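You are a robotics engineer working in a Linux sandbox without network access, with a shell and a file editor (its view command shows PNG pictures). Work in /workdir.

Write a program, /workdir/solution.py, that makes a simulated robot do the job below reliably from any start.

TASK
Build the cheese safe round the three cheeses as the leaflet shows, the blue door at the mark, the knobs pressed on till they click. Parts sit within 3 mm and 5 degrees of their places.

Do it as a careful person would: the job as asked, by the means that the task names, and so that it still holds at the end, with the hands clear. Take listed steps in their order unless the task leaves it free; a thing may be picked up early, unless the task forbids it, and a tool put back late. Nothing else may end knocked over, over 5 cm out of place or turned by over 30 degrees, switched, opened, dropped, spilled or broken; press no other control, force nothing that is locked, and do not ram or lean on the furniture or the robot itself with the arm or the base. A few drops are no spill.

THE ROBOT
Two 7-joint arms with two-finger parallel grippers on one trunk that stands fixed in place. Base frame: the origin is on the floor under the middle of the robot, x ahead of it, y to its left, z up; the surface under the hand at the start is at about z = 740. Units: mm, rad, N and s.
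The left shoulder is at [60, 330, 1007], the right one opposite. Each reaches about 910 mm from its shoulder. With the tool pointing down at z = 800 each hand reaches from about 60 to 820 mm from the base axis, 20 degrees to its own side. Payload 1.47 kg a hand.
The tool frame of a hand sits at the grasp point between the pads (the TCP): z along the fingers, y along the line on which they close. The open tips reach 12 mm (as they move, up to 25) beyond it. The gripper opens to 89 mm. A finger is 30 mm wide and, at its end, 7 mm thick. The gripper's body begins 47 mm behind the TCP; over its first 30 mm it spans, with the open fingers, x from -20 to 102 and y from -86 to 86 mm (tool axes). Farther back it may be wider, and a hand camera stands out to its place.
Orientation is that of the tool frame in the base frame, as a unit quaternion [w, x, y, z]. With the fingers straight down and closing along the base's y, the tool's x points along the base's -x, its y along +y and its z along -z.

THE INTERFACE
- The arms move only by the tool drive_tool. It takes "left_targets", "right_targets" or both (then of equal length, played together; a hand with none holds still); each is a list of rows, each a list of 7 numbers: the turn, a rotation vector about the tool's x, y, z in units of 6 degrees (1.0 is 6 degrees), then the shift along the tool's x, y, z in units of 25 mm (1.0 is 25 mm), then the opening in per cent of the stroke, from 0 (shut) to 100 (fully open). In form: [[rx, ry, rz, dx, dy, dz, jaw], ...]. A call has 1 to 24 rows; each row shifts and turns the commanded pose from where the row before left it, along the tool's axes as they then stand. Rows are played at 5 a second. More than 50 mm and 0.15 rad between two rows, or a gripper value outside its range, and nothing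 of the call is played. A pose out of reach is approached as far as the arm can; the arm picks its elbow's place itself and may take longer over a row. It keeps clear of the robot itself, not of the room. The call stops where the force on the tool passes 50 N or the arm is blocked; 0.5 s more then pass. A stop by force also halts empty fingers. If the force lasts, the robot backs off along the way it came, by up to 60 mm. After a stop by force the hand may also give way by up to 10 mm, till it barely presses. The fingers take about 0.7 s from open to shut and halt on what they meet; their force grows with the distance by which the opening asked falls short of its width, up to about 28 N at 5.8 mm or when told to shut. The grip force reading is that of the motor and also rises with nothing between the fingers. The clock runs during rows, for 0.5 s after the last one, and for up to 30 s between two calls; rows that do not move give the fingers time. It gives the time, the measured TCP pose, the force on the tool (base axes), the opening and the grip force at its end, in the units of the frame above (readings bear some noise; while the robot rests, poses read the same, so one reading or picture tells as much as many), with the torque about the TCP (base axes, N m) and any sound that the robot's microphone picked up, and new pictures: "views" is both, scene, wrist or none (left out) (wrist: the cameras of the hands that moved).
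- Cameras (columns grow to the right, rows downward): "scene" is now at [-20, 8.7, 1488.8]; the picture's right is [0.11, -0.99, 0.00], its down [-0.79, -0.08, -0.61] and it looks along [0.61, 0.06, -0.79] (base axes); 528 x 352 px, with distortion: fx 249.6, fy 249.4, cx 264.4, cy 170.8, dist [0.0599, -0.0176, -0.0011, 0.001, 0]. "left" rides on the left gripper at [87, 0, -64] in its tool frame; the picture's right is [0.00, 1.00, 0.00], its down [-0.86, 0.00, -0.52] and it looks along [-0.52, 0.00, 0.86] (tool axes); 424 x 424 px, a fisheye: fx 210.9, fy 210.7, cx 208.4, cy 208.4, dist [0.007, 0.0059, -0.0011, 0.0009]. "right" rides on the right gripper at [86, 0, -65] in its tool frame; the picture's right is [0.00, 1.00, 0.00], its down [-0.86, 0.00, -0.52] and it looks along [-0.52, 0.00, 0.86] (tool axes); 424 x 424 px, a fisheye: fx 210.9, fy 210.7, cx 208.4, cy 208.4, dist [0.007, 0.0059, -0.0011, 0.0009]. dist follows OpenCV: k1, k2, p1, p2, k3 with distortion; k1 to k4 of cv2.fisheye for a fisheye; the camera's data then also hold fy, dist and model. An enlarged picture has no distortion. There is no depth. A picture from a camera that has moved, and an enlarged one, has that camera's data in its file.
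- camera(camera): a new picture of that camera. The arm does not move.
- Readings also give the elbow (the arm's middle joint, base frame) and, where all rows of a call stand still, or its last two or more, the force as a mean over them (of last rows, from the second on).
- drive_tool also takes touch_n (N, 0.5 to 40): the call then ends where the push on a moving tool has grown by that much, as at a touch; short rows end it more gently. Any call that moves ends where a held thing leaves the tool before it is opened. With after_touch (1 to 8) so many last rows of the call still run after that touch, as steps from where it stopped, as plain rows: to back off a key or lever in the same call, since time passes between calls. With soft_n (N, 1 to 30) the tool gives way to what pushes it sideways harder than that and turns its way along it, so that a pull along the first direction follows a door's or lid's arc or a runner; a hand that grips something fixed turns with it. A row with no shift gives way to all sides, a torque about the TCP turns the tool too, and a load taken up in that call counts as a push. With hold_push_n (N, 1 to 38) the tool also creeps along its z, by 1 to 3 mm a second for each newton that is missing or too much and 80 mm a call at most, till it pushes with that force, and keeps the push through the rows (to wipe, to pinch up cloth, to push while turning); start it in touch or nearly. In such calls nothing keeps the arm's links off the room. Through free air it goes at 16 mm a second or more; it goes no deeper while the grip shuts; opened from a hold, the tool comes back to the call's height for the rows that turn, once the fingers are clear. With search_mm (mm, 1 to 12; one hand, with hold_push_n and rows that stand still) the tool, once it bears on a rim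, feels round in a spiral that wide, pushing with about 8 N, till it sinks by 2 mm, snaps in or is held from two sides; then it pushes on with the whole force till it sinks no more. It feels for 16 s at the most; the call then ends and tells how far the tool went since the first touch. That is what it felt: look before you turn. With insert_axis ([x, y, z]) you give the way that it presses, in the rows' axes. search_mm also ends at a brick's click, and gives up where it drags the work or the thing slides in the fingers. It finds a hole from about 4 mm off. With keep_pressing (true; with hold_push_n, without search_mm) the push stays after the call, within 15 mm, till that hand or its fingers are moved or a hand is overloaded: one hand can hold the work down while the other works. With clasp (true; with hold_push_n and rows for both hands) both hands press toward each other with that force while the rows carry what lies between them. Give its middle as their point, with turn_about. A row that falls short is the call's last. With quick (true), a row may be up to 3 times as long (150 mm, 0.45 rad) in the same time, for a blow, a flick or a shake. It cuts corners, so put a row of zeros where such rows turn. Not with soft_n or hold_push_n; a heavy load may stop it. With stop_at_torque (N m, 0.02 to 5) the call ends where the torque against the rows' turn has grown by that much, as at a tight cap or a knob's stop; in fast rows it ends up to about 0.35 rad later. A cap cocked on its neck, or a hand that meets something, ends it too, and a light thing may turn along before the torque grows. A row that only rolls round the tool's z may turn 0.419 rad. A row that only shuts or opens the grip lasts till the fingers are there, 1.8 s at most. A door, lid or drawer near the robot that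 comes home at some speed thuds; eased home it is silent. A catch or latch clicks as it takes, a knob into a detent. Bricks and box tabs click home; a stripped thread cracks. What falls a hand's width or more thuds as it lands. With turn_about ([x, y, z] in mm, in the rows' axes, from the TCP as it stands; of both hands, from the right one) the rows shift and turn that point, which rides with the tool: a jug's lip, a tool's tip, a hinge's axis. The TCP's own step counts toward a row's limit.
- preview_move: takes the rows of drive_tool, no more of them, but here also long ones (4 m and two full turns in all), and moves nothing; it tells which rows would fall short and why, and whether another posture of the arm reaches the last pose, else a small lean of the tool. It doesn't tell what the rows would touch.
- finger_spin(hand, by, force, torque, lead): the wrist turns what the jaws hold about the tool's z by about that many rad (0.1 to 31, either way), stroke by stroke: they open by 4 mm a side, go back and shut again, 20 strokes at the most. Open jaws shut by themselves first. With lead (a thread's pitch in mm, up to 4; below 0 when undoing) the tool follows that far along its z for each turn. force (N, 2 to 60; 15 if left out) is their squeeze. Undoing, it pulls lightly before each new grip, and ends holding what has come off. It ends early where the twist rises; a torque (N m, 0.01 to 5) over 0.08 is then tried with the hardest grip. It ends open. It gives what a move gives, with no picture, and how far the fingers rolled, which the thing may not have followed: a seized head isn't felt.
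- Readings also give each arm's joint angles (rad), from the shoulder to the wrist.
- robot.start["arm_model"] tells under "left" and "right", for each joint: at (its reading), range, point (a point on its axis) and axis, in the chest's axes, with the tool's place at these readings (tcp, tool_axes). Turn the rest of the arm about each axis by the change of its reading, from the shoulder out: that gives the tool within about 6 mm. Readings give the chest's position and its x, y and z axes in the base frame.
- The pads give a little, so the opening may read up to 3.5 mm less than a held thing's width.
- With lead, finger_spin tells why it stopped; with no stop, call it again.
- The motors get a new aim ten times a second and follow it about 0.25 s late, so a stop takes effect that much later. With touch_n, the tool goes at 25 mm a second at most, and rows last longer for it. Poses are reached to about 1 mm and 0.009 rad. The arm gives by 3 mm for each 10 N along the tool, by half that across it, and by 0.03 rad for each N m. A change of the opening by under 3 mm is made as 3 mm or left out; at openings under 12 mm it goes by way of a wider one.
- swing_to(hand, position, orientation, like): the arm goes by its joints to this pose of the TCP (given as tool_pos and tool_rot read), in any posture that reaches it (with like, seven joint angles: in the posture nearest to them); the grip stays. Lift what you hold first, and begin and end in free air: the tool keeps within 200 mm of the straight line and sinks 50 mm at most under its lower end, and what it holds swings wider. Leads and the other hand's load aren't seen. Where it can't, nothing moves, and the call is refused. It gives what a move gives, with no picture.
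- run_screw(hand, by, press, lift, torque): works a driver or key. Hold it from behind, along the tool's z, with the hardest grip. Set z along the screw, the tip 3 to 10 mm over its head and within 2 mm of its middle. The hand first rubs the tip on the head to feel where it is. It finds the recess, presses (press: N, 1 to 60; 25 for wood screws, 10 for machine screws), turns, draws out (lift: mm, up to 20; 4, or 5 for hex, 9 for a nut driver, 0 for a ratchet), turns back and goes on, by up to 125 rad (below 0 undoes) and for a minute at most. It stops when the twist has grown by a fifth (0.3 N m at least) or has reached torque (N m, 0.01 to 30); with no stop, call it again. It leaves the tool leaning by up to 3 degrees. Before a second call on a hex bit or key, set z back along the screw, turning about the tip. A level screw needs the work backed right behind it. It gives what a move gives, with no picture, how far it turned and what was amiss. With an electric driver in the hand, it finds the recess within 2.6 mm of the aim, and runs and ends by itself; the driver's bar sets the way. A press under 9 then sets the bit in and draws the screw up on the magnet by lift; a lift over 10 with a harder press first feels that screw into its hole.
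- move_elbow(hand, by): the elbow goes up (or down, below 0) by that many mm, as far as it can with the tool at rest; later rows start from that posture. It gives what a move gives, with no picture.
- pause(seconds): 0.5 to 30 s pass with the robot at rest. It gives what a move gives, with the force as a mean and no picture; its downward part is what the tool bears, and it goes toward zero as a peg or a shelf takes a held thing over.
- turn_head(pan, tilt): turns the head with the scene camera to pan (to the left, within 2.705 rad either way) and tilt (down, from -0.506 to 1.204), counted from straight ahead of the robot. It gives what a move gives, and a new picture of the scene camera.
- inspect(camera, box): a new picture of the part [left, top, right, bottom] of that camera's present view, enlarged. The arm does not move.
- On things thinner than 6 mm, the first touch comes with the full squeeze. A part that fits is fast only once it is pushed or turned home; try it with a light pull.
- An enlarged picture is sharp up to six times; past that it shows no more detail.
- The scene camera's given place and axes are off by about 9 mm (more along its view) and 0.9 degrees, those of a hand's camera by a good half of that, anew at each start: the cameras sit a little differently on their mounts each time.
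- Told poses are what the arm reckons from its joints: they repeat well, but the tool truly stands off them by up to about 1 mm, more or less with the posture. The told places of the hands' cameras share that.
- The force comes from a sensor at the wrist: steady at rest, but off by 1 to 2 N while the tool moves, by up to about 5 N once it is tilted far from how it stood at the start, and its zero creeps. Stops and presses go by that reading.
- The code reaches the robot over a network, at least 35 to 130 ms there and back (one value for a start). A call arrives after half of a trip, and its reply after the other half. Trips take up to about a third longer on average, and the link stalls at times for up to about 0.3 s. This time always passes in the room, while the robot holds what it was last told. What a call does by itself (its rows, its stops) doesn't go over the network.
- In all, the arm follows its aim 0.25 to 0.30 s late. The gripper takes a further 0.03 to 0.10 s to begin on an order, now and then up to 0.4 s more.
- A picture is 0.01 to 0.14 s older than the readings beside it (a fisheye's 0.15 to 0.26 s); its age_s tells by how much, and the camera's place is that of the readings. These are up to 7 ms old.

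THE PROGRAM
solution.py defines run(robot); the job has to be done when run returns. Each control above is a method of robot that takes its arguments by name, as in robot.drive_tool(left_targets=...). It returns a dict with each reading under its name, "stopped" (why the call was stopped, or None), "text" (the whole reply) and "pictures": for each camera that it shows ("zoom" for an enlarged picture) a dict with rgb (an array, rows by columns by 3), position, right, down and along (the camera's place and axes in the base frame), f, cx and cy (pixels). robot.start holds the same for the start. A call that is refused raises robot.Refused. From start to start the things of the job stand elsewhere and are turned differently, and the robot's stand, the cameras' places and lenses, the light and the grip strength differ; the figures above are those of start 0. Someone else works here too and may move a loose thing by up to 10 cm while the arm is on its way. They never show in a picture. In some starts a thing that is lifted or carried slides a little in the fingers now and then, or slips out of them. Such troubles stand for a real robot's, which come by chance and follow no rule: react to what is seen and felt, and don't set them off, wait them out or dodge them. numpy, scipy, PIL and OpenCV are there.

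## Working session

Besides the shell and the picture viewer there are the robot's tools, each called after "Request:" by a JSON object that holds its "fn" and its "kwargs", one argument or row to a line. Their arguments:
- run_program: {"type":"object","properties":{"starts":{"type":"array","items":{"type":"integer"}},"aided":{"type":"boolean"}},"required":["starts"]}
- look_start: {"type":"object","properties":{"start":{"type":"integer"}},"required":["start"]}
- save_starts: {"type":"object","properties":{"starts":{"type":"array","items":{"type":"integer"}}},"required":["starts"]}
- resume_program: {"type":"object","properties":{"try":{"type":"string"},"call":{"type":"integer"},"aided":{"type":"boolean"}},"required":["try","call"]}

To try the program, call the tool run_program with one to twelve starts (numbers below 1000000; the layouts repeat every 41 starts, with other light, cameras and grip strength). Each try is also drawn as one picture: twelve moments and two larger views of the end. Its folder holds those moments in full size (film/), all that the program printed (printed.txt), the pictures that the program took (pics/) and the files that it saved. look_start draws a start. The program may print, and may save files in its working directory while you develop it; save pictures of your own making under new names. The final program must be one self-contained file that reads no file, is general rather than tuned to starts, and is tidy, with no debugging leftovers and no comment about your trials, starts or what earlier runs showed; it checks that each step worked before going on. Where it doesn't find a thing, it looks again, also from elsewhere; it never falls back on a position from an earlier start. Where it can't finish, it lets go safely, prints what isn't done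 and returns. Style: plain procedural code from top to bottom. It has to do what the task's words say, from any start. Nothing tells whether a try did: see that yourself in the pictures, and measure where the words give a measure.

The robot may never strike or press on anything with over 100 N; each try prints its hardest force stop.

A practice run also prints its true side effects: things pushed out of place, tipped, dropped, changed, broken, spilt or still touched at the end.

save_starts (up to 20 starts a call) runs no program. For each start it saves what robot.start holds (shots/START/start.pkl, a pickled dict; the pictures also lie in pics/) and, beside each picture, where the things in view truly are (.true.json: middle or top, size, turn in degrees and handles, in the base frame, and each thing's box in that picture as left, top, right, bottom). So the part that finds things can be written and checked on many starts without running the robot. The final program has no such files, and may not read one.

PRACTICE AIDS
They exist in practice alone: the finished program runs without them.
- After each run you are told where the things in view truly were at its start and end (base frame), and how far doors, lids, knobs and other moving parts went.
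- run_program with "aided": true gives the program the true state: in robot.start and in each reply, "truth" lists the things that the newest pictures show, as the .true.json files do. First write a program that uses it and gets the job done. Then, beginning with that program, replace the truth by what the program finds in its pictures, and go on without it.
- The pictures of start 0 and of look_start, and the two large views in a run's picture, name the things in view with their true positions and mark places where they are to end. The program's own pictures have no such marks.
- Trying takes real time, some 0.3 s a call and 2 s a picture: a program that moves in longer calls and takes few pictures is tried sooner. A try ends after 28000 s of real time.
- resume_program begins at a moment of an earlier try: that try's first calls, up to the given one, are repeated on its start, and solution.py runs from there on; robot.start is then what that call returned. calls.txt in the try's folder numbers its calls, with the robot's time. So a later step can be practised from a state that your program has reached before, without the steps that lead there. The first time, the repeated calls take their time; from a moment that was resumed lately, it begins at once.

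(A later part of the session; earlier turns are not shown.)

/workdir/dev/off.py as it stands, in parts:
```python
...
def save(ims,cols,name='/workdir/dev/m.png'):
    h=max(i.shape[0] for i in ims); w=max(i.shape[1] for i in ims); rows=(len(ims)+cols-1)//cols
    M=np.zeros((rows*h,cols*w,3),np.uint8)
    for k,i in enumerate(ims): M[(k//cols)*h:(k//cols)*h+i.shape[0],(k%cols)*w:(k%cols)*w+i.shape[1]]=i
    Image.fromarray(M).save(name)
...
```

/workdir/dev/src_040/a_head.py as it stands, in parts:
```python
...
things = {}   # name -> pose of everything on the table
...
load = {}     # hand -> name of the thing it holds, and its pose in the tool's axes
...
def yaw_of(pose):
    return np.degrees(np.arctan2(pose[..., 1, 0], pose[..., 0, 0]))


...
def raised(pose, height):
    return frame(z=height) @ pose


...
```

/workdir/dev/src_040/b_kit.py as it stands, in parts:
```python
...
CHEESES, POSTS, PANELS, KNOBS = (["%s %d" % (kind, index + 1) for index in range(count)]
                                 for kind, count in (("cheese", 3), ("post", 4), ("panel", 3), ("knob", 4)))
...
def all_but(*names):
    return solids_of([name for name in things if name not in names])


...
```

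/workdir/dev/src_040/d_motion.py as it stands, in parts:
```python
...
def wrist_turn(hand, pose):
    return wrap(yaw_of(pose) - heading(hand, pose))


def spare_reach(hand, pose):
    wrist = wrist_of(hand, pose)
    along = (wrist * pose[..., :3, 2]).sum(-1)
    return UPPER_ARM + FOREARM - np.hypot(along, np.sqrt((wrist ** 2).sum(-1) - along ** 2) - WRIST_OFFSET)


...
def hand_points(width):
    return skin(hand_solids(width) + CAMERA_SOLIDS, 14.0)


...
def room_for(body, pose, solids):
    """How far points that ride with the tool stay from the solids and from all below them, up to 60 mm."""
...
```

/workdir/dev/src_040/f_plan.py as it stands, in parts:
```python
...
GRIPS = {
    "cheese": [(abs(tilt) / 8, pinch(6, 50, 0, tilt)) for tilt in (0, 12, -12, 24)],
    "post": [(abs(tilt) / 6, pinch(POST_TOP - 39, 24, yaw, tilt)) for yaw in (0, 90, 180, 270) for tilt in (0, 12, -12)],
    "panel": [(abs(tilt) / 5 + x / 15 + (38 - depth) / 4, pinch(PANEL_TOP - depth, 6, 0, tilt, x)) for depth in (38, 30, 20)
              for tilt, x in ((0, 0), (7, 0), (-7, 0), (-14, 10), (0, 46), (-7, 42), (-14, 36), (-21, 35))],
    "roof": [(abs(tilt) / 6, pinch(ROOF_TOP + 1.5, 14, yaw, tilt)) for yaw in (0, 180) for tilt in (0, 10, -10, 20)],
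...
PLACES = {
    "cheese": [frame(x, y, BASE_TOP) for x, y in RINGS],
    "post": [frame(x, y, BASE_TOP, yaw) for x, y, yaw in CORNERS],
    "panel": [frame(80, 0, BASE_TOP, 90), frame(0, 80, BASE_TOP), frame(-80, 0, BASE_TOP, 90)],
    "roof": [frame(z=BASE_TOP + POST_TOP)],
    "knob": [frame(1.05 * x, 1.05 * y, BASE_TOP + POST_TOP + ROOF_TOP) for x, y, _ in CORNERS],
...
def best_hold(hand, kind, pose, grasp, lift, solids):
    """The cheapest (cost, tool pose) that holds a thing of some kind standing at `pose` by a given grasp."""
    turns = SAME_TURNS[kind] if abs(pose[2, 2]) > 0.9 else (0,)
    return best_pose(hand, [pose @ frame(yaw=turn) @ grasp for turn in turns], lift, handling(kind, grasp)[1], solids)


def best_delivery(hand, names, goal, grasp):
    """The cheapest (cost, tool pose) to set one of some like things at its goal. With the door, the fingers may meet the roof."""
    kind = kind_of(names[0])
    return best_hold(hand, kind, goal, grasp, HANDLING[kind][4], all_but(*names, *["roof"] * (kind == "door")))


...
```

```bash
cd /workdir; cat dev/log.sh; grep -v "fit#" runs/040_start50/printed.txt | cut -c1-260 | head -70
```

```text
#!/bin/bash
# log.sh RUN from to  (steps)
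r=$(ls -d /workdir/runs/$1*|head -1)
awk -v a="## step $(printf %02d $2)" -v b="## step $(printf %02d $(($3+1)))" 'index($0,a)==1{p=1} index($0,b)==1{p=0} p' $r/printed.txt | grep -v '^\.\.\.\.' | sed -E 's/ +/ /g; s/\[ /[/g; s/ \]/]/g; s/-0\. /0 /g; s/0\. /0 /g' | cut -c1-${W:-170}
@@ layout 9 []
## step 01 find_kit
  [21] adjust t=34.8 ['right', 0.0] -> True pos [661.8 -40.3 984.5] F [0. 0. 0.] w 88.8 g 0.1 [-2.57 -3.08  3.75  0.49 -0.23  0.08] [732.36  -3.64] 41.28
  [21] adjust t=34.8 ['scene', 1.0] -> True [ 2.04 -8.38  8.31  0.31  0.19  0.41] [732.36  -3.64] 41.28
  [21] adjust t=34.8 ['scene', 1.0] -> True [ 2.05 -8.38  8.3   0.31  0.19  0.41] [732.36  -3.64] 41.28
== 01: call 21 t=34.8 real 110 q [0.08 0.95 0.95]
base 732.4,-3.6,41.3 | roof 729.1,-334.9,-4.5 | post rack 549.5,292.3,-96.3 | post 1 559.5,381.8,-96.3 | post 2 552.9,322.2,-96.3 | post 3 546.2,262.5,-96.3 | post 4 539.6,202.9,-96.3 | panel rack 715.2,301.3,-107.9 | panel 1 655.2,320.7,-107.9 | panel 2 695.2
## step 02 place_base
  site [600.  10.] from [732.36  -3.64] turn 34 strain [22.91] ['knob 1', 'knob 2', 'knob 3', 'knob 4']
  [21] grasp cost 1.2 right knob 1 at [495.   3. 740.] tilt 0
  [27] set_jaw t=63.4 ['right', 17.0] ->  pos [495.1   5.1 767. ] F [ 0.3  0.1 -0.2] w 18.9 g 16.7 
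  [31] hand#106 knob 1 slid [-0.24 -0.09 -0.29  0.15 -0.   -0.02] merit 0.99 truth-belief [-58.77 143.5  -45.49]
  [32] settle t=70.9 ['right'] ->  pos [ 552.4 -179.7  787. ] F [ 0.2  0.2 -0.1] w 18.9 g 17.6 miss [-0.02 -0.05 -0.29] rot [0.06 0.2  0.12]
  [33] lower t=73.1 ['right', 4.0] -> -0.01 pos [ 552.6 -180.3  766.7] F [0.2 0.2 0. ] w 18.9 g 17.1 
  [34] set_jaw t=74.1 ['right', 42.0] ->  pos [ 552.6 -180.2  766.7] F [0.2 0.3 0. ] w 41.6 g 0.0 
  [35] grasp cost 0.7 right knob 2 at [492. -36. 740.] tilt 0
  [41] set_jaw t=83.0 ['right', 17.0] ->  pos [493.3 -35.4 766.7] F [-0.1  0.5 -0.1] w 18.5 g 17.4 
  [45] hand#108 knob 2 slid [-0.25  0.03 -0.41 -0.04  0.   -0.01] merit 0.98 truth-belief [-0.16  0.36  0.29]
  [46] settle t=91.1 ['right'] ->  pos [ 552.8 -251.8  786.5] F [ 0.   0.1 -0.1] w 18.5 g 18.1 miss [-0.56  0.26 -0.21] rot [-0.02 -0.03  0.01]
  [47] lower t=93.3 ['right', 4.0] -> -0.19 pos [ 552.6 -251.9  766.1] F [ 0.   0.4 -0.1] w 18.5 g 17.2 
  [48] set_jaw t=94.6 ['right', 42.0] ->  pos [ 552.5 -251.8  766.1] F [-0.1  0.3  0. ] w 41.6 g 0.1 
  [49] grasp cost 2.5 right knob 3 at [510. 132. 740.] tilt 0
  [55] set_jaw t=107.1 ['right', 17.0] ->  pos [511.3 131.7 768.3] F [0.2 0.1 0. ] w 18.9 g 17.8 
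  [60] hand#110 knob 3 slid [-1.41  0.44 -0.46 -0.08 -0.   -0.02] merit 0.87 truth-belief [0.16 1.11 0.13]
  [63] settle t=123.8 ['right'] ->  pos [ 552.8 -479.5  787.7] F [0.  0.  0.2] w 18.9 g 17.1 miss [-0.52  0.23  0.14] rot [-0.11  0.08  0.28]
  [64] lower t=125.8 ['right', 4.0] -> -0.04 pos [ 553.4 -478.8  767.8] F [0.2 0.  0.2] w 18.9 g 17.2 
  [65] set_jaw t=127.1 ['right', 42.0] ->  pos [ 553.4 -478.8  767.8] F [0.1 0.1 0.1] w 42.4 g 0.0 
  [66] grasp cost 2.1 right knob 4 at [552.  39. 740.] tilt 0
  [72] set_jaw t=138.2 ['right', 17.0] ->  pos [554.   37.5 767. ] F [ 0.2  0.3 -0.1] w 18.9 g 17.0 
  [77] hand#112 knob 4 slid [-1.6   0.57  0.06 -0.35 -0.   -0.02] merit 0.93 truth-belief [-0.36  0.4  -0.35]
  [78] settle t=151.3 ['right'] ->  pos [ 552.4 -551.2  786.4] F [0.1 0.4 0. ] w 18.9 g 16.8 miss [0.46 0.1  0.66] rot [-0.35 -0.23  0.37]
  [79] lower t=153.4 ['right', 4.0] -> -0.36 pos [ 553.2 -552.   766.7] F [ 0.5  0.3 -0.2] w 18.9 g 17.3 
  [80] set_jaw t=154.4 ['right', 42.0] ->  pos [ 553.2 -552.   766.7] F [ 0.4  0.3 -0.2] w 41.6 g 0.0 
  [87] set_jaw t=165.7 ['right', 14.0] ->  pos [702.  -65.6 796.4] F [ 0.3  0.1 -0.1] w 13.7 g 0.0 
  [90] set_jaw t=169.2 ['right', 0.0] ->  pos [701.9 -64.4 796.5] F [0.4 2.8 0.4] w 7.1 g 25.7 
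  [95] set_jaw t=174.4 ['right', 19.0] ->  pos [668.1 -60.4 795.6] F [ 1.1 -0.1 -0.2] w 18.9 g 0.3 
  site [600.  10.] from [694.76  -0.21] turn 31 strain [22.91] []
  [105] set_jaw t=190.3 ['right', 34.0] ->  pos [681.1 -12.6 797.9] F [0.4 0.2 0.3] w 34.0 g 0.0 
  [108] set_jaw t=194.1 ['right', 0.0] ->  pos [680.8 -11.8 796.1] F [1.  2.2 0.2] w 27.3 g 25.8 
  [121] set_jaw t=207.0 ['right', 39.0] ->  pos [593.1  -7.4 796.1] F [0.4 0.2 0. ] w 38.9 g 0.0 
== 02: call 125 t=211.2 real 357 q [0.03 0.78 0.9 ]
base 599.0,9.4,74.5 | roof 729.1,-334.9,-4.5 | post rack 549.5,292.3,-96.3 | post 1 559.5,381.8,-96.3 | post 2 552.9,322.2,-96.3 | post 3 546.2,262.5,-96.3 | post 4 539.6,202.9,-96.3 | panel rack 715.2,301.3,-107.9 | panel 1 655.2,320.7,-107.9 | panel 2 695.2,
## step 03 install cheese
  [125] grasp cost 2.4 right cheese 3 at [ 462. -102.  740.] tilt 0
  [131] set_jaw t=221.2 ['right', 0.0] ->  pos [ 461.8 -100.9  768.2] F [0.  0.1 0.4] w 49.1 g 25.8 
  [135] hand#126 cheese 3 slid [-0.11  0.11  0.16  0.05  0.    0.01] merit 0.80 truth-belief [0.52 0.54 0.16]
  [138] settle t=230.0 ['right'] ->  pos [620.  -33.7 807.3] F [ 0.2  0.3 -0.9] w 49.1 g 25.8 miss [-0.15 -0.14  0.06] rot [ 0.14  0.08 -0.04]
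  [139] lower t=231.7 ['right', 4.0] -> -0.16 pos [620.  -33.9 798.2] F [0.5 0.3 0.4] w 49.1 g 25.6 
  [140] set_jaw t=232.7 ['right', 68.0] ->  pos [620.  -33.9 798.2] F [0.3 0.1 0.1] w 68.0 g 0.0 
== 03: call 141 t=234.0 real 389 q [-0.06  0.84  0.79]
## step 04 install cheese
  [141] grasp cost 3.6 right cheese 1 at [ 540. -327.  740.] tilt 0
  [147] set_jaw t=243.6 ['right', 0.0] ->  pos [ 540.9 -327.1  767.7] F [0.2 0.1 0.3] w 48.7 g 25.6 
  [151] hand#131 cheese 1 slid [-0.36  0.24  0.07 -0.18 -0.    0.08] merit 0.82 truth-belief [ 0.05  0.29 -0.03]
  [156] settle t=256.5 ['right'] ->  pos [640.   36.5 807.2] F [ 0.2  0.  -0.6] w 48.7 g 25.9 miss [-0.48 -0.13 -0.43] rot [-0.11  0.13 -0.01]
  [157] lower t=258.1 ['right', 4.0] -> 0.53 pos [640.2  36.8 798.3] F [0.4 0.  0.7] w 48.7 g 25.9 
  [158] set_jaw t=259.1 ['right', 68.0] ->  pos [640.1  36.8 798.3] F [0.7 0.1 0.3] w 68.0 g 0.1 
== 04: call 159 t=260.4 real 428 q [0.19 1.03 0.73]
## step 05 install cheese
  [159] grasp cost 4.1 right cheese 2 at [ 654. -513.  740.] tilt 0
  [165] set_jaw t=271.8 ['right', 0.0] ->  pos [ 654.6 -511.4  768.5] F [0.5 0.2 0.1] w 48.7 g 25.6 
  [169] hand#136 cheese 2 slid [ 1.28 -0.08 -0.95  0.16  0.    0.05] merit 0.72 truth-belief [-1.06 -0.45 -0.66]
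  [172] settle t=282.8 ['right'] ->  pos [568.   17.4 806.2] F [ 0.4  0.1 -0.5] w 48.7 g 25.5 miss [0.07 0.27 0.35] rot [-0.1   0.05 -0.1 ]
  [173] lower t=284.3 ['right', 4.0] -> 0.96 pos [568.2  17.8 798.5] F [0.7 0.3 0.2] w 48.7 g 25.7 
  [174] set_jaw t=285.3 ['right', 68.0] ->  pos [568.2  17.8 798.4] F [0.3 0.3 0.2] w 68.0 g 0.1 
== 05: call 175 t=286.6 real 463 q [0.07 0.74 0.71]
## step 06 install post
!! [175] t=286.6 TROUBLE ('no hand can take a post to its place',) in pick_up < install < persist < persist < build < run
@@ found []
!! [184] t=294.1 TROUBLE ('no hand can take a post to its place',) in pick_up < install < persist < persist < build < run
```

```bash
cd /workdir; cat dev/p.py; cat > dev/t30.py <<'E'
exec(open('/workdir/dev/off.py').read())
st=pickle.load(open('/workdir/runs/040_start50/state_05.pkl','rb'))
for k in('link','jaw','mount','things','seat','load'): globals()[k].update(st[k])
for place in PLACES['post']:
    goal=things['base']@place; print('goal',goal[:3,3],yaw_of(goal))
    for cost,g in GRIPS['post']:
        d=best_delivery('left',POSTS,goal,g); p=goal@g
        print(' ',cost,round(yaw_of(g)),'deliver',round(d[0],1),'spare',spare_reach('left',raised(p,46)).round(),'turn',wrist_turn('left',p).round(),'room',round(room_for(hand_points(42),p,all_but(*POSTS))),'take',[round(best_hold('left','post',things[n],g,72,all_but(n))[0],1) for n in POSTS])
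E
python dev/t30.py | head -30
```

```text
exec(open('/workdir/dev/off.py').read())
link['now']={}; link['at work']='right'
for h in SHOULDER:
    P=park_pose(h); link['now'][h+'_tool_pos']=P[:3,3]; link['now'][h+'_tool_rot']=np.roll(Rotation.from_matrix(P[:3,:3]).as_quat(),1); link['now'][h+'_gripper_width']=88
L=pickle.load(open('/workdir/dev/layouts.pkl','rb'))
def desc(c,h,n,pose):
    if h is None: return 'NONE'
    g=inv(things[n])@pose
    return f"{c:.0f}/t{np.degrees(np.arccos(min(1,-g[2,2]))):.0f}/z{g[2,3]:.0f}"+('/ENDS' if by_ends(n,g) else '')
for s in (map(int,sys.argv[1:]) if sys.argv[1:] else sorted(L)):
    things.clear(); seat.clear(); fitted.clear(); things.update(L[s][0]); seat.update(L[s][1]); link['edge']=L[s][2]; t=time.time(); link['at work']='right'
    b=things['base']; path=choose_site(); t=time.time()-t; site=path[-1]; bl=in_the_way(path)
    g=sliding_grip(path) if len(path)>1 else (0,None,None)
    out=f"{s} site {site[:2,3].round()} yaw {yaw_of(site):.0f} turn {wrap(yaw_of(site)-yaw_of(b)):.0f} strain {site_strain(site[None])[0]:.1f} slide {g[0]:.1f} {g[1]} {g[2]} blk {len(bl)} {t:.0f}s |"
    things['base']=site
    for n in CHEESES+KNOBS: things.pop(n)
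    for n,p in zip(POSTS,PLACES['post']): things[n]=site@p; seat[n]='base'
    link['at work']='left'; todo=list(PANELS)
    for p in sorted(PLACES['panel'],key=lambda place:-apart(site@place,frame(*SHOULDER['left']))):
        r=choose_grasp(todo,site@p,('left',)); out+=' '+desc(*r)
        if r[1]: todo.remove(r[2]); things[r[2]]=site@p
    link['at work']='right'; r=choose_grasp(['roof'],site@PLACES['roof'][0],('right',)); out+=' roof '+desc(*r); things['roof']=site@PLACES['roof'][0]
    for n,p in zip(KNOBS,PLACES['knob']): things[n]=site@p
    link['at work']='left'; out+=' door '+desc(*choose_grasp(['door'],site@PLACES['door'][0],('left',)))
    print(out,flush=True)
goal [654.97 -89.15 770.  ] 74.45357398876472
  0.0 0 deliver 100.0 spare -25.0 turn 110.0 room 57 take [np.float64(1.4), np.float64(1.3), np.float64(1.3), np.float64(1.2)]
  2.0 0 deliver 100.0 spare -46.0 turn 114.0 room 60 take [np.float64(1.5), np.float64(1.4), np.float64(1.3), np.float64(1.3)]
  2.0 0 deliver 100.0 spare -7.0 turn 105.0 room 57 take [100.0, 100.0, np.float64(2.1), np.float64(1.2)]
  0.0 90 deliver 100.0 spare -25.0 turn -160.0 room 57 take [100.0, 100.0, 100.0, 100.0]
  2.0 90 deliver 100.0 spare -80.0 turn -162.0 room 60 take [100.0, 100.0, 100.0, 100.0]
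  2.0 90 deliver 6.9 spare 28.0 turn -159.0 room 58 take [100.0, 100.0, 100.0, 100.0]
  0.0 180 deliver 100.0 spare -25.0 turn -70.0 room 57 take [np.float64(0.3), np.float64(0.6), np.float64(0.6), np.float64(0.7)]
  2.0 180 deliver 100.0 spare -7.0 turn -75.0 room 57 take [np.float64(1.3), np.float64(1.4), np.float64(1.4), np.float64(0.6)]
  2.0 180 deliver 100.0 spare -46.0 turn -66.0 room 60 take [np.float64(0.3), np.float64(0.3), np.float64(3.4), np.float64(3.5)]
  0.0 -90 deliver 100.0 spare -25.0 turn 20.0 room 57 take [100.0, 100.0, 100.0, 100.0]
  2.0 -90 deliver 1.3 spare 28.0 turn 21.0 room 58 take [100.0, 100.0, 100.0, 100.0]
  2.0 -90 deliver 100.0 spare -80.0 turn 18.0 room 60 take [100.0, 100.0, 100.0, 100.0]
goal [697.86  64.99 770.  ] 164.4535739887647
  0.0 0 deliver 100.0 spare 11.0 turn -173.0 room 57 take [np.float64(1.4), np.float64(1.3), np.float64(1.3), np.float64(1.2)]
  2.0 0 deliver 100.0 spare -47.0 turn -174.0 room 60 take [np.float64(1.5), np.float64(1.4), np.float64(1.3), np.float64(1.3)]
  2.0 0 deliver 100.0 spare 66.0 turn -172.0 room 58 take [100.0, 100.0, np.float64(2.1), np.float64(1.2)]
  0.0 90 deliver 3.6 spare 11.0 turn -83.0 room 57 take [100.0, 100.0, 100.0, 100.0]
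  2.0 90 deliver 3.1 spare 16.0 turn -88.0 room 60 take [100.0, 100.0, 100.0, 100.0]
  2.0 90 deliver 100.0 spare 2.0 turn -79.0 room 57 take [100.0, 100.0, 100.0, 100.0]
  0.0 180 deliver 3.0 spare 11.0 turn 7.0 room 57 take [np.float64(0.3), np.float64(0.6), np.float64(0.6), np.float64(0.7)]
  2.0 180 deliver 0.5 spare 66.0 turn 8.0 room 58 take [np.float64(1.3), np.float64(1.4), np.float64(1.4), np.float64(0.6)]
  2.0 180 deliver 100.0 spare -47.0 turn 6.0 room 60 take [np.float64(0.3), np.float64(0.3), np.float64(3.4), np.float64(3.5)]
  0.0 -90 deliver 3.0 spare 11.0 turn 97.0 room 57 take [100.0, 100.0, 100.0, 100.0]
  2.0 -90 deliver 100.0 spare 2.0 turn 101.0 room 57 take [100.0, 100.0, 100.0, 100.0]
  2.0 -90 deliver 2.4 spare 16.0 turn 92.0 room 49 take [100.0, 100.0, 100.0, 100.0]
goal [543.71 107.88 770.  ] -105.5464260112353
  0.0 0 deliver 1.2 spare 161.0 turn -81.0 room 60 take [np.float64(1.4), np.float64(1.3), np.float64(1.3), np.float64(1.2)]
  2.0 0 deliver 1.2 spare 168.0 turn -87.0 room 60 take [np.float64(1.5), np.float64(1.4), np.float64(1.3), np.float64(1.3)]
  2.0 0 deliver 1.1 spare 150.0 turn -75.0 room 60 take [100.0, 100.0, np.float64(2.1), np.float64(1.2)]
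```

View /workdir/runs/040_start50/film.png

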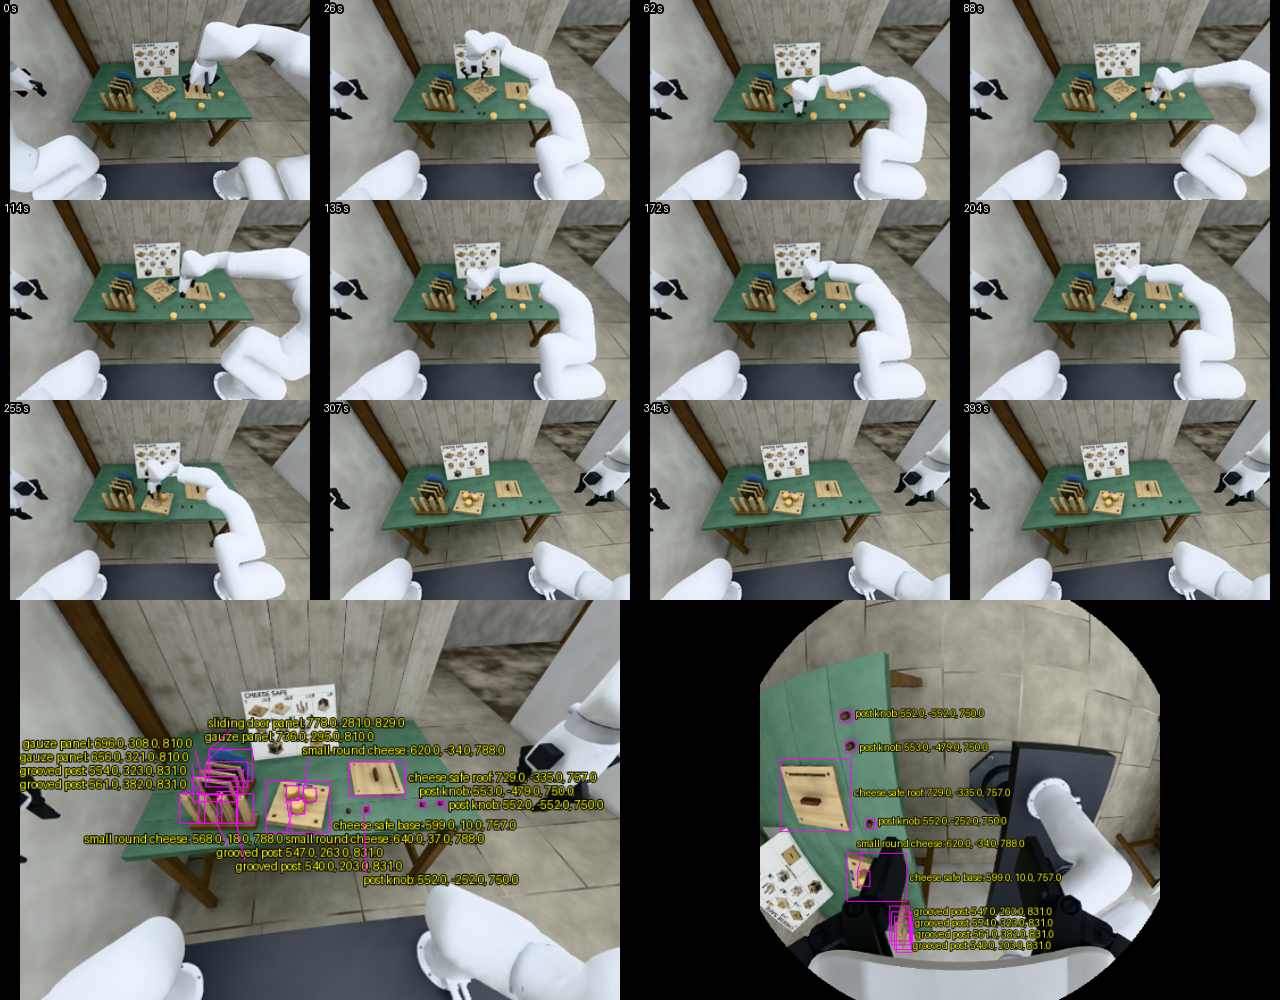

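```bash
cd /workdir; grep -A1 "step 02" runs/040_start48/printed.txt | cut -c1-200; dev/log.sh 040_start48 12 12 | grep -v "panel rack d" | head -150
```

```text
## step 02 place_base
  site [540.  70.] from [658.25  78.14] turn 49 strain [19.33] ['knob 1', 'knob 2', 'knob 3', 'knob 4']
## step 12 install panel
 [335] grasp cost 13.8 left panel 3 at [752.44 343.95 746.] tilt 7
 [340] fit#261 panel d[0.13 0.16 0 0 0 0.06] share 1.00 at [752.41 343.78 746.] -97.5
 [340] fit#262 panel d[0.21 6.01 0 0 0 0.24] share 0.97 at [758.2 342.93 746.28] -97.3
 [340] fit#263 panel d[0.2 -5.87 0 0 0 0.06] share 0.97 at [746.43 344.51 746.28] -97.5
 [343] set_jaw t=543.3 ['left', 0.0] -> pos [745.6 300.9 863.1] F [0.5 -0.1 0.2] w 6.1 g 23.3 
 [347] head#264 panel 3 slid [0.83 -1.23 2.96 0.28 0.15 -0.02] merit 0.90 truth-belief [-2.09 -1.22 3.62]
 [350] edge#265 panel 3 slid [0.01 2.15 0 0.06 0 -0.08] merit 0.79 truth-belief [-1.17 0.84 2.92]
 [352] fit#266 base d[0.22 -0.14 -0.03 0 0 0.04] share 1.00 at [539.39 69.57 739.97] -89.9
 [352] fit#267 base d[0.22 -0.14 -0.04 0 0 0.05] share 1.00 at [539.39 69.57 739.96] -89.9
 [352] fit#268 base d[0 0 -0.03 0 0 -0.01] share 1.00 at [539.38 69.57 739.97] -89.9
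 [352] fit#269 post d[0.26 -0.31 0 0 0 0.48] share 0.89 at [458.99 149.18 770.] -89.0
 [352] fit#270 post d[-0.18 -0.05 0 0 0 0.23] share 0.92 at [619.81 149.37 770.] -179.6
 mouth [0.14 -0.26 130 0 0 -0.09] half 73.41
 [361] settle t=565.5 ['left'] -> pos [578.7 149.7 1025.8] F [0.1 0 -0.8] w 6.1 g 23.2 miss [-0.01 -0.48 0.12] rot [0.25 0.33 -0.07]
 [362] dip t=566.7 ['left', 4.5] -> True pos [579. 149.8 1021.6] F [0.2 0 -1.] w 6.1 g 23.3 
 [368] settle t=571.8 ['left'] -> pos [576.6 150.3 1020.8] F [-0.1 0.3 -1.] w 6.1 g 22.8 miss [-0.03 0.28 -0.37] rot [-0.32 -0.17 -0.03]
 [372] edge#271 panel 3 slid [-0.05 0.3 0 -0.1 0 -0.01] merit 0.67 truth-belief [-1.77 0.99 4.41]
 [372] dip t=574.9 ['left', 4.5] -> False pos [576.6 150.3 1019.3] F [-0.2 -0.1 -0.8] w 6.1 g 23.1 
 [380] settle t=581.6 ['left'] -> pos [576.9 150.4 1020.8] F [-0.1 -0.1 -1.] w 6.1 g 23.5 miss [-0.31 -0.5 -0.09] rot [0.16 0.29 -0.05]
 [381] dip t=582.9 ['left', 4.5] -> True pos [576.4 150.4 1016.8] F [0 0.2 0.5] w 6.1 g 23.2 
 [384] lower t=590.8 ['left', 12.0] -> 27.24 pos [584.2 150.6 917.7] F [0.1 -0.1 1.] w 6.1 g 22.8 
!! [384] t=590.8 TROUBLE ('the panel does not go down its grooves',) in slide_home < put_panel < install < persist < persist < build
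 [387] head#272 panel 3 slid [2.53 0.13 6. 0.09 0.21 -0.16] merit 0.44 truth-belief [-8.27 4.66 53.49]
 [390] edge#273 panel 3 slid [0.01 -0.19 0 0.13 0 0.08] merit 0.59 truth-belief [-9.27 0.31 52.77]
 [392] fit#274 base d[0.15 -0.16 -0.01 0 0 -0.01] share 0.95 at [539.23 69.42 739.99] -89.9
 [392] fit#275 base d[0.15 -0.17 -0.02 0 0 -0.02] share 0.95 at [539.22 69.42 739.98] -89.9
 [392] fit#276 base d[0 -0.01 -0.03 0 0 0.01] share 0.95 at [539.22 69.42 739.97] -89.9
 [392] fit#277 base d[-10.84 -0.15 -0.02 0 0 -0.02] share 0.82 at [539.22 69.41 739.98] -89.9
 [392] fit#278 base d[-0.01 0 -0.02 0 0 0.01] share 0.95 at [539.22 69.42 739.98] -89.9
 [392] fit#279 base d[5.5 -0.14 0 0 0 -0.11] share 0.55 at [539.26 75.07 740.] -90.0
 [392] fit#280 base d[0.02 0 0 0 0 -0.] share 0.56 at [539.25 75.05 740.] -90.0
 [392] fit#281 base d[0.17 -3.74 0.02 0 0 0.02] share 0.37 at [524.65 69.39 740.02] -89.9
 [392] fit#282 base d[0.01 0.05 0.05 0 0 -0.01] share 0.37 at [524.7 69.39 740.05] -89.9
 [392] fit#283 base d[-8.2 -3.45 0 0 0 -2.49] share 0.25 at [524.93 66.77 740.] -92.4
 [392] fit#284 base d[-1.98 0.02 0.08 -0.01 0 1.42] share 0.30 at [525.03 68.75 740.08] -91.0
 [392] fit#285 base d[3.77 -3.45 0.03 0 0 -1.25] share 0.16 at [524.95 76.79 740.03] -91.2
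 [392] fit#286 base d[1.62 1.69 -0.11 0.01 0 1.24] share 0.26 at [526.6 75.14 739.89] -89.9
 [392] fit#287 base d[0.12 -2.34 0 0 0 0.03] share 0.53 at [548.05 69.45 740.] -89.9
 [392] fit#288 base d[0.01 -0.02 0 0 0 -0.01] share 0.54 at [548.04 69.44 740.] -89.9
 [392] fit#289 base d[-10.85 -2.21 0.04 0 0 -0.01] share 0.48 at [548.16 69.42 740.04] -89.9
 [392] fit#290 base d[-0.02 -0.1 0 0 0 0.03] share 0.54 at [548.06 69.44 740.] -89.9
 [392] fit#291 base d[9.41 1.45 0.01 0 0 4.1] share 0.22 at [551.86 71.17 740.01] -85.8
 [392] fit#292 base d[1.72 1.56 -0.09 0 0 -3.93] share 0.41 at [553.54 69.57 739.91] -89.7
 [392] fit#293 post d[-0.08 0.17 0 0 0 0.14] share 0.90 at [459.01 149.13 770.] -88.9
 [392] fit#294 post d[0.16 0 0 0 0 -0.21] share 0.89 at [619.51 149.19 770.] -179.8
 mouth [0.14 -0.2 130 0 0 -0.12] half 73.25
 [395] settle t=606.6 ['left'] -> pos [576.4 151.2 1033.] F [0.2 0 -0.7] w 6.1 g 22.9 miss [-0.15 0.31 -0.49] rot [-0.27 0.12 0.44]
 [396] dip t=607.8 ['left', 4.5] -> True pos [576.2 151.1 1028.4] F [0 0.1 -0.9] w 6.1 g 23.3 
 [404] settle t=614.4 ['left'] -> pos [574.9 150.6 1026.9] F [0.1 -0.1 -0.8] w 6.1 g 23.0 miss [0.05 -0.03 -0.19] rot [-0.2 -0.04 -0.14]
 [405] dip t=615.6 ['left', 4.5] -> True pos [575.3 150.7 1022.4] F [0 0 -0.9] w 6.1 g 23.2 
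 [408] lower t=623.7 ['left', 12.0] -> 24.23 pos [581.4 149. 920.7] F [0.1 -0.1 0.3] w 6.1 g 23.6 
!! [408] t=623.7 TROUBLE ('the panel does not go down its grooves',) in slide_home < put_panel < install < persist < persist < build
 [412] head#295 panel 3 slid [2.67 0.42 0.95 -0.12 -0.08 0.13] merit 0.48 truth-belief [2.8 10.69 58.23]
 [415] edge#296 panel 3 slid [-0.02 -1.43 0 -0.22 0 0.05] merit 0.58 truth-belief [36.45 -3.37 -26.31]
 [418] settle t=640.7 ['left'] -> pos [746.2 301.9 898.7] F [-0.2 -0.1 -1.] w 6.1 g 23.1 miss [0.35 0.01 -0.33] rot [0.28 -0.33 -0.18]
 [419] dip t=641.9 ['left', 4.5] -> True pos [745.9 302. 893.9] F [0 0 -0.7] w 6.1 g 23.2 
 [423] settle t=645.2 ['left'] -> pos [746.7 298.8 893.4] F [-0.2 0 -0.9] w 6.1 g 23.6 miss [-0.41 0.11 -0.68] rot [0.05 0.24 0.31]
 [424] dip t=646.4 ['left', 4.5] -> True pos [747.1 299.9 888.5] F [-0.1 -0.1 -1.1] w 6.1 g 22.9 
 [425] lower t=648.2 ['left', 8.0] -> -4.16 pos [746.7 298.5 867.9] F [0.1 -0.4 -0.9] w 6.1 g 23.0 
 [426] set_jaw t=649.3 ['left', 22.0] -> pos [746.6 298.7 867.6] F [-0.1 -0.4 -0.7] w 22.0 g 0.0 
 [437] fit#297 base d[-0.73 -0.21 -0.06 -0.01 -0.01 0.13] share 0.95 at [539.02 70.15 739.94] -89.8
 [437] fit#298 base d[-0.73 -0.16 -0.09 -0.01 -0.01 0.13] share 0.95 at [539.07 70.15 739.91] -89.8
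 [437] fit#299 base d[0 -0.01 -0.07 -0.01 0 -0.] share 0.96 at [539.05 70.15 739.93] -89.8
 [437] fit#300 roof d[0.25 -0.14 0.41 -0.12 -0.07 -0.01] share 1.00 at [666.34 -281.01 740.41] 29.5
 [437] fit#301 roof d[0.23 -0.13 0.44 -0.12 -0.07 -0.01] share 1.00 at [666.32 -281. 740.44] 29.5
 [437] fit#302 roof d[0.01 -0.01 0.42 -0.12 -0.07 0.] share 1.00 at [666.33 -281. 740.42] 29.5
 [437] fit#303 post rack d[-0.53 -1.55 -0.4 0.01 -0.06 0.11] share 0.97 at [551.23 413.07 739.6] -88.1
 [437] fit#304 post rack d[-0.55 -1.55 -0.41 0.01 -0.06 0.11] share 0.97 at [551.24 413.09 739.59] -88.1
 [437] fit#305 post rack d[0.01 -0.01 -0.4 0.01 -0.06 -0.] share 0.97 at [551.23 413.07 739.6] -88.1
@@ found []
 [437] grasp cost 15.0 left panel 3 at [752.41 343.78 746.] tilt 7
 [443] fit#312 panel d[-0.2 -0.03 0 0 0 1.27] share 0.74 at [752.11 344.33 746.] -96.3
 [443] fit#313 panel d[-0.08 5.98 0 0 0 0.71] share 0.77 at [758.04 343.42 746.28] -96.8
 [443] fit#314 panel d[-0.18 -5.51 0 0 0 0.21] share 0.53 at [746.68 345.03 746.26] -97.3
 [446] set_jaw t=679.1 ['left', 0.0] -> pos [747.3 301. 862.8] F [-1. 0.3 2.8] w 6.1 g 23.5 
 [450] head#315 panel 3 slid [-6.01 -0.1 6.09 0.62 -14.73 -0.07] merit 0.63 truth-belief [-22.1 8.51 8.27]
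 [453] edge#316 panel 3 slid [0.05 2.42 0 -0.14 0 0.14] merit 0.66 truth-belief [-26.35 1.39 4.9]
 [455] fit#317 base d[-0.09 0.39 -0.04 0 0 0.] share 0.81 at [539.62 69.5 739.96] -89.9
 [455] fit#318 base d[-0.09 0.39 -0.04 0 0 0.] share 0.81 at [539.62 69.5 739.96] -89.9
 [455] fit#319 base d[0 0.01 -0.04 0 0 -0.] share 0.81 at [539.63 69.5 739.96] -89.9
 [455] fit#320 base d[-7.27 1.53 0.01 0 0 -2.28] share 0.43 at [540.75 65.69 740.01] -92.2
 [455] fit#321 base d[-3.76 -1.23 0 0 0 2.27] share 0.81 at [539.66 69.49 740.] -89.9
 [455] fit#322 base d[10.9 0.39 -0.03 0 0 -0.] share 0.53 at [539.64 69.52 739.97] -89.9
 [455] fit#323 base d[0.02 -0.01 -0.04 0 0 0.] share 0.81 at [539.63 69.5 739.96] -89.9
 [455] fit#324 base d[-0.07 -1.39 0 0 0 0.05] share 0.41 at [526.84 69.49 740.] -89.9
 [455] fit#325 base d[0 0 0 0 0 0.] share 0.41 at [526.84 69.49 740.] -89.9
 [455] fit#326 base d[-8.93 -1.54 0 0 0 -2.13] share 0.16 at [526.67 67.34 740.] -92.0
 [455] fit#327 base d[-2.15 0.06 0 0 0 2.17] share 0.42 at [526.81 69.49 740.] -89.9
 [455] fit#328 base d[6.84 -6.5 0 0 0 5.01] share 0.13 at [521.74 73.57 740.] -84.9
 [455] fit#329 base d[0.71 -1.84 0 0 0 -0.64] share 0.20 at [519.97 72.7 740.] -85.5
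 [455] fit#330 base d[-0.1 3.98 -0.01 0 0 -0.01] share 0.52 at [554.21 69.52 739.99] -89.9
 [455] fit#331 base d[0 0.01 -0.01 0 0 -0.] share 0.51 at [554.22 69.52 739.99] -89.9
 [455] fit#332 base d[-5.6 -9.02 0 0 0 -3.24] share 0.43 at [541.2 64.01 740.] -93.2
 [455] fit#333 base d[-0.7 -0.37 0 0 0 0.41] share 0.40 at [540.86 64.73 740.] -92.8
 [455] fit#334 base d[-2.04 -5.08 -0.01 0 0 -5.49] share 0.33 at [545.14 82.45 739.99] -95.4
 [455] fit#335 base d[-0.44 0.2 0 0 0 -0.36] share 0.00 at [545.39 82.87 740.] -95.8
 [455] fit#336 post d[0.06 -0.17 0 0 0 -0.71] share 0.96 at [459.22 149.15 770.] -89.6
 [455] fit#337 post d[0.13 -0.25 0 0 0 -0.02] share 0.90 at [619.76 149.53 770.] -179.8
 mouth [-0.01 -0.15 130 0 0 0.04] half 73.27
 [462] settle t=699.6 ['left'] -> pos [582.2 150 1033.8] F [-0.1 0.2 -1.] w 6.1 g 24.0 miss [0.25 0.33 0.44] rot [0.12 -0.08 -0.03]
 [463] dip t=700.8 ['left', 4.5] -> True pos [582.5 150 1029.] F [-0.2 0.2 -1.2] w 6.1 g 23.0 
 [471] settle t=709.0 ['left'] -> pos [582. 150 1027.2] F [-0.2 -0.1 -0.6] w 6.1 g 23.0 miss [-0.34 0.41 0.85] rot [0.12 -0.01 -0.03]
 [475] edge#338 panel 3 slid [0.04 -0.07 0 -0.11 0 -0.08] merit 0.53 truth-belief [-26.26 1.47 6.09]
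 [475] dip t=712.1 ['left', 4.5] -> False pos [581.5 149.8 1026.1] F [0.3 0 -1.1] w 6.1 g 22.7 
 [477] settle t=713.9 ['left'] -> pos [580.5 150.8 1028.] F [0 0.1 -1.] w 6.1 g 23.9 miss [-0.16 -0.23 -0.03] rot [0 -0.12 0.04]
 [481] edge#339 panel 3 slid [0.02 0.37 0 -0.04 0 0.03] merit 0.48 truth-belief [-26.05 1.44 5.4]
 [481] dip t=717.0 ['left', 4.5] -> False pos [580.4 150.2 1027.7] F [-0.3 0.3 -1.] w 6.1 g 23.7 
 [486] settle t=721.2 ['left'] -> pos [580.4 152. 1027.4] F [0.2 -0.1 -0.9] w 6.1 g 23.2 miss [0.07 -0.32 0.5] rot [-0.07 -0.24 0.14]
 [490] edge#340 panel 3 slid [-0.05 -0.48 0 0.25 0 0.02] merit 0.53 truth-belief [-26.94 0.3 5.7]
 [490] dip t=724.4 ['left', 4.5] -> False pos [580.2 152. 1026.5] F [-0.3 0 -0.7] w 6.1 g 23.4 
 [498] settle t=731.0 ['left'] -> pos [581.7 150.1 1027.8] F [-0.2 0.1 -1.] w 6.1 g 23.1 miss [0.13 -0.54 0.41] rot [0.12 0.35 -0.02]
 [499] dip t=732.3 ['left', 4.5] -> True pos [582.7 150.2 1023.3] F [-0.2 -0.2 -1.1] w 6.1 g 23.5 
 [502] lower t=740.4 ['left', 12.0] -> 28.8 pos [591.9 151.2 924.1] F [4. 0.4 1.4] w 6.1 g 23.2 
!! [502] t=740.4 TROUBLE ('the panel does not go down its grooves',) in slide_home < put_panel < install < persist < persist < build
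 [505] head#341 panel 3 slid [-4.16 0.71 13.99 0.2 0.77 -0.05] merit 0.46 truth-belief [-26.11 14.37 77.74]
 [508] edge#342 panel 3 slid [0.02 -0.77 0 -0.39 0 0.32] merit 0.45 truth-belief [-29.08 1.4 77.56]
 [510] fit#343 base d[-0.16 -0.62 0 0 0 0.12] share 1.00 at [539. 69.66 740.] -89.8
 [510] fit#344 base d[-0.16 -0.63 -0.01 0 0 0.12] share 1.00 at [538.99 69.66 739.99] -89.8
 [510] fit#345 base d[-0.01 0 -0.01 0 0 -0.] share 1.00 at [538.99 69.66 739.99] -89.8
 [510] fit#346 post d[-0.49 0.28 0 0 0 0.3] share 0.98 at [458.7 149.62 770.] -89.2
 [510] fit#347 post d[-0.31 0.11 0 0 0 0.08] share 0.91 at [619.28 149.75 770.] -179.6
 mouth [0.28 0.06 130 0 0 -0.21] half 73.29
 [512] settle t=753.3 ['left'] -> pos [584.2 150.6 1047.9] F [0 0.2 -1.] w 6.1 g 23.3 miss [0.48 0.21 0.03] rot [-0.06 0.3 -0.04]
 [513] dip t=754.5 ['left', 4.5] -> True pos [584.5 150.3 1044.2] F [-0.1 0.1 -0.7] w 6.1 g 23.5 
 [517] settle t=757.8 ['left'] -> pos [582.2 151.1 1042.4] F [0 0.1 -0.7] w 6.1 g 23.1 miss [0.38 -0.19 -0.02] rot [-0.06 -0.2 -0.04]
 [518] dip t=759.0 ['left', 4.5] -> True pos [581.9 150.7 1037.9] F [-0.3 0.2 -0.9] w 6.1 g 22.8 
 [521] lower t=767.7 ['left', 12.0] -> 19.1 pos [590.7 151.7 928.4] F [1.9 0.3 0.6] w 6.1 g 23.0 
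!! [521] t=767.7 TROUBLE ('the panel does not go down its grooves',) in slide_home < put_panel < install < persist < persist < build
 [525] head#348 panel 3 slid [-0.52 0.24 0.8 0.01 0.93 0.01] merit 0.54 truth-belief [42.5 -2.93 -61.76]
 [528] edge#349 panel 3 slid [-0.02 -0.77 0 -0.7 0 0.2] merit 0.58 truth-belief [36.26 -3.69 -27.3]
 [530] settle t=784.8 ['left'] -> pos [745.2 289.3 913.7] F [-0.1 0.1 -1.] w 6.1 g 22.9 miss [0.37 0.19 -0.74] rot [0.15 -0.24 -0.16]
 [531] dip t=786.0 ['left', 4.5] -> True pos [744.9 289.3 908.7] F [0 0.3 -0.8] w 6.1 g 23.3 
 [532] settle t=786.9 ['left'] -> pos [745. 287. 907.5] F [-0.1 0.6 -1.1] w 6.1 g 23.3 miss [0.13 -0.33 -0.25] rot [0.15 0.26 -0.16]
 [533] dip t=788.1 ['left', 4.5] -> True pos [745.3 287. 903.] F [-0.1 0.2 -0.7] w 6.1 g 23.1 
 [534] lower t=789.9 ['left', 8.0] -> -3.6 pos [745.2 286.9 883.] F [-0.3 0 -0.6] w 6.1 g 23.5 
 [535] set_jaw t=790.9 ['left', 22.0] -> pos [745.3 286.9 883.1] F [-0.4 0 -0.6] w 22.0 g 0.0 
 [546] fit#350 base d[-0.53 -0.51 -0.07 -0.01 0 0.06] share 0.95 at [538.49 70.19 739.93] -89.7
 [546] fit#351 base d[-0.53 -0.45 -0.11 0 0 0.06] share 0.95 at [538.54 70.19 739.89] -89.7
 [546] fit#352 base d[0 -0.03 -0.09 -0.01 0 0.] share 0.95 at [538.51 70.19 739.91] -89.7
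 [546] fit#353 base d[-7.88 -0.94 -0.01 0 0 -2.13] share 0.39 at [538.03 66.54 739.99] -91.9
 [546] fit#354 base d[-3.66 0.37 -0.07 0 -0.01 2.19] share 0.87 at [538.52 70.18 739.93] -89.7
 [546] fit#355 base d[8.61 -0.04 -0.03 0 -0.01 -1.6] share 0.40 at [538.98 72.05 739.97] -91.4
 [546] fit#356 base d[1.87 -0.44 -0.07 -0.01 0 1.66] share 0.93 at [538.5 70.2 739.93] -89.7
 [546] fit#357 base d[-0.39 -4.5 -0.12 0 -0.01 0.15] share 0.74 at [523.5 70.03 739.88] -89.6
 [546] fit#358 base d[-0.02 0.05 -0.11 0 0 -0.03] share 0.83 at [523.55 70.05 739.89] -89.7
 [546] fit#359 base d[-9.73 -5.6 -0.07 -0.01 0 1.4] share 0.45 at [522.36 68.37 739.93] -88.4
 [546] fit#360 base d[-1.64 1.23 -0.1 0 0 -1.27] share 0.83 at [523.54 70.04 739.9] -89.7
 [546] fit#361 base d[10.59 -4.6 -0.07 0 -0.01 0.14] share 0.56 at [523.44 70.05 739.93] -89.7
 [546] fit#362 base d[0 0.11 -0.1 0 0 -0.02] share 0.83 at [523.55 70.05 739.9] -89.7
```

```bash
cd /workdir; python - <<'E'
exec(open('/workdir/dev/off.py').read())
r='/workdir/runs/040_start48'
ims=[]
for n in (264,265,271,272,273,315):
    im=np.array(Image.open(f"{r}/fit{n:03d}.jpg")); im=cv2.resize(im,None,fx=500/im.shape[0],fy=500/im.shape[0],interpolation=cv2.INTER_AREA)[:,:640]; ims.append(im)
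save(ims,3)
E
sed -n '380,388p' runs/040_start48/calls.txt | cut -c1-400
```

```text
380 581.6 s drive_tool
381 582.9 s drive_tool
382 583.9 s drive_tool
383 589.3 s drive_tool
384 590.8 s drive_tool
385 593.5 s drive_tool
386 594.6 s pause
387 594.6 s inspect
388 599.8 s drive_tool
```

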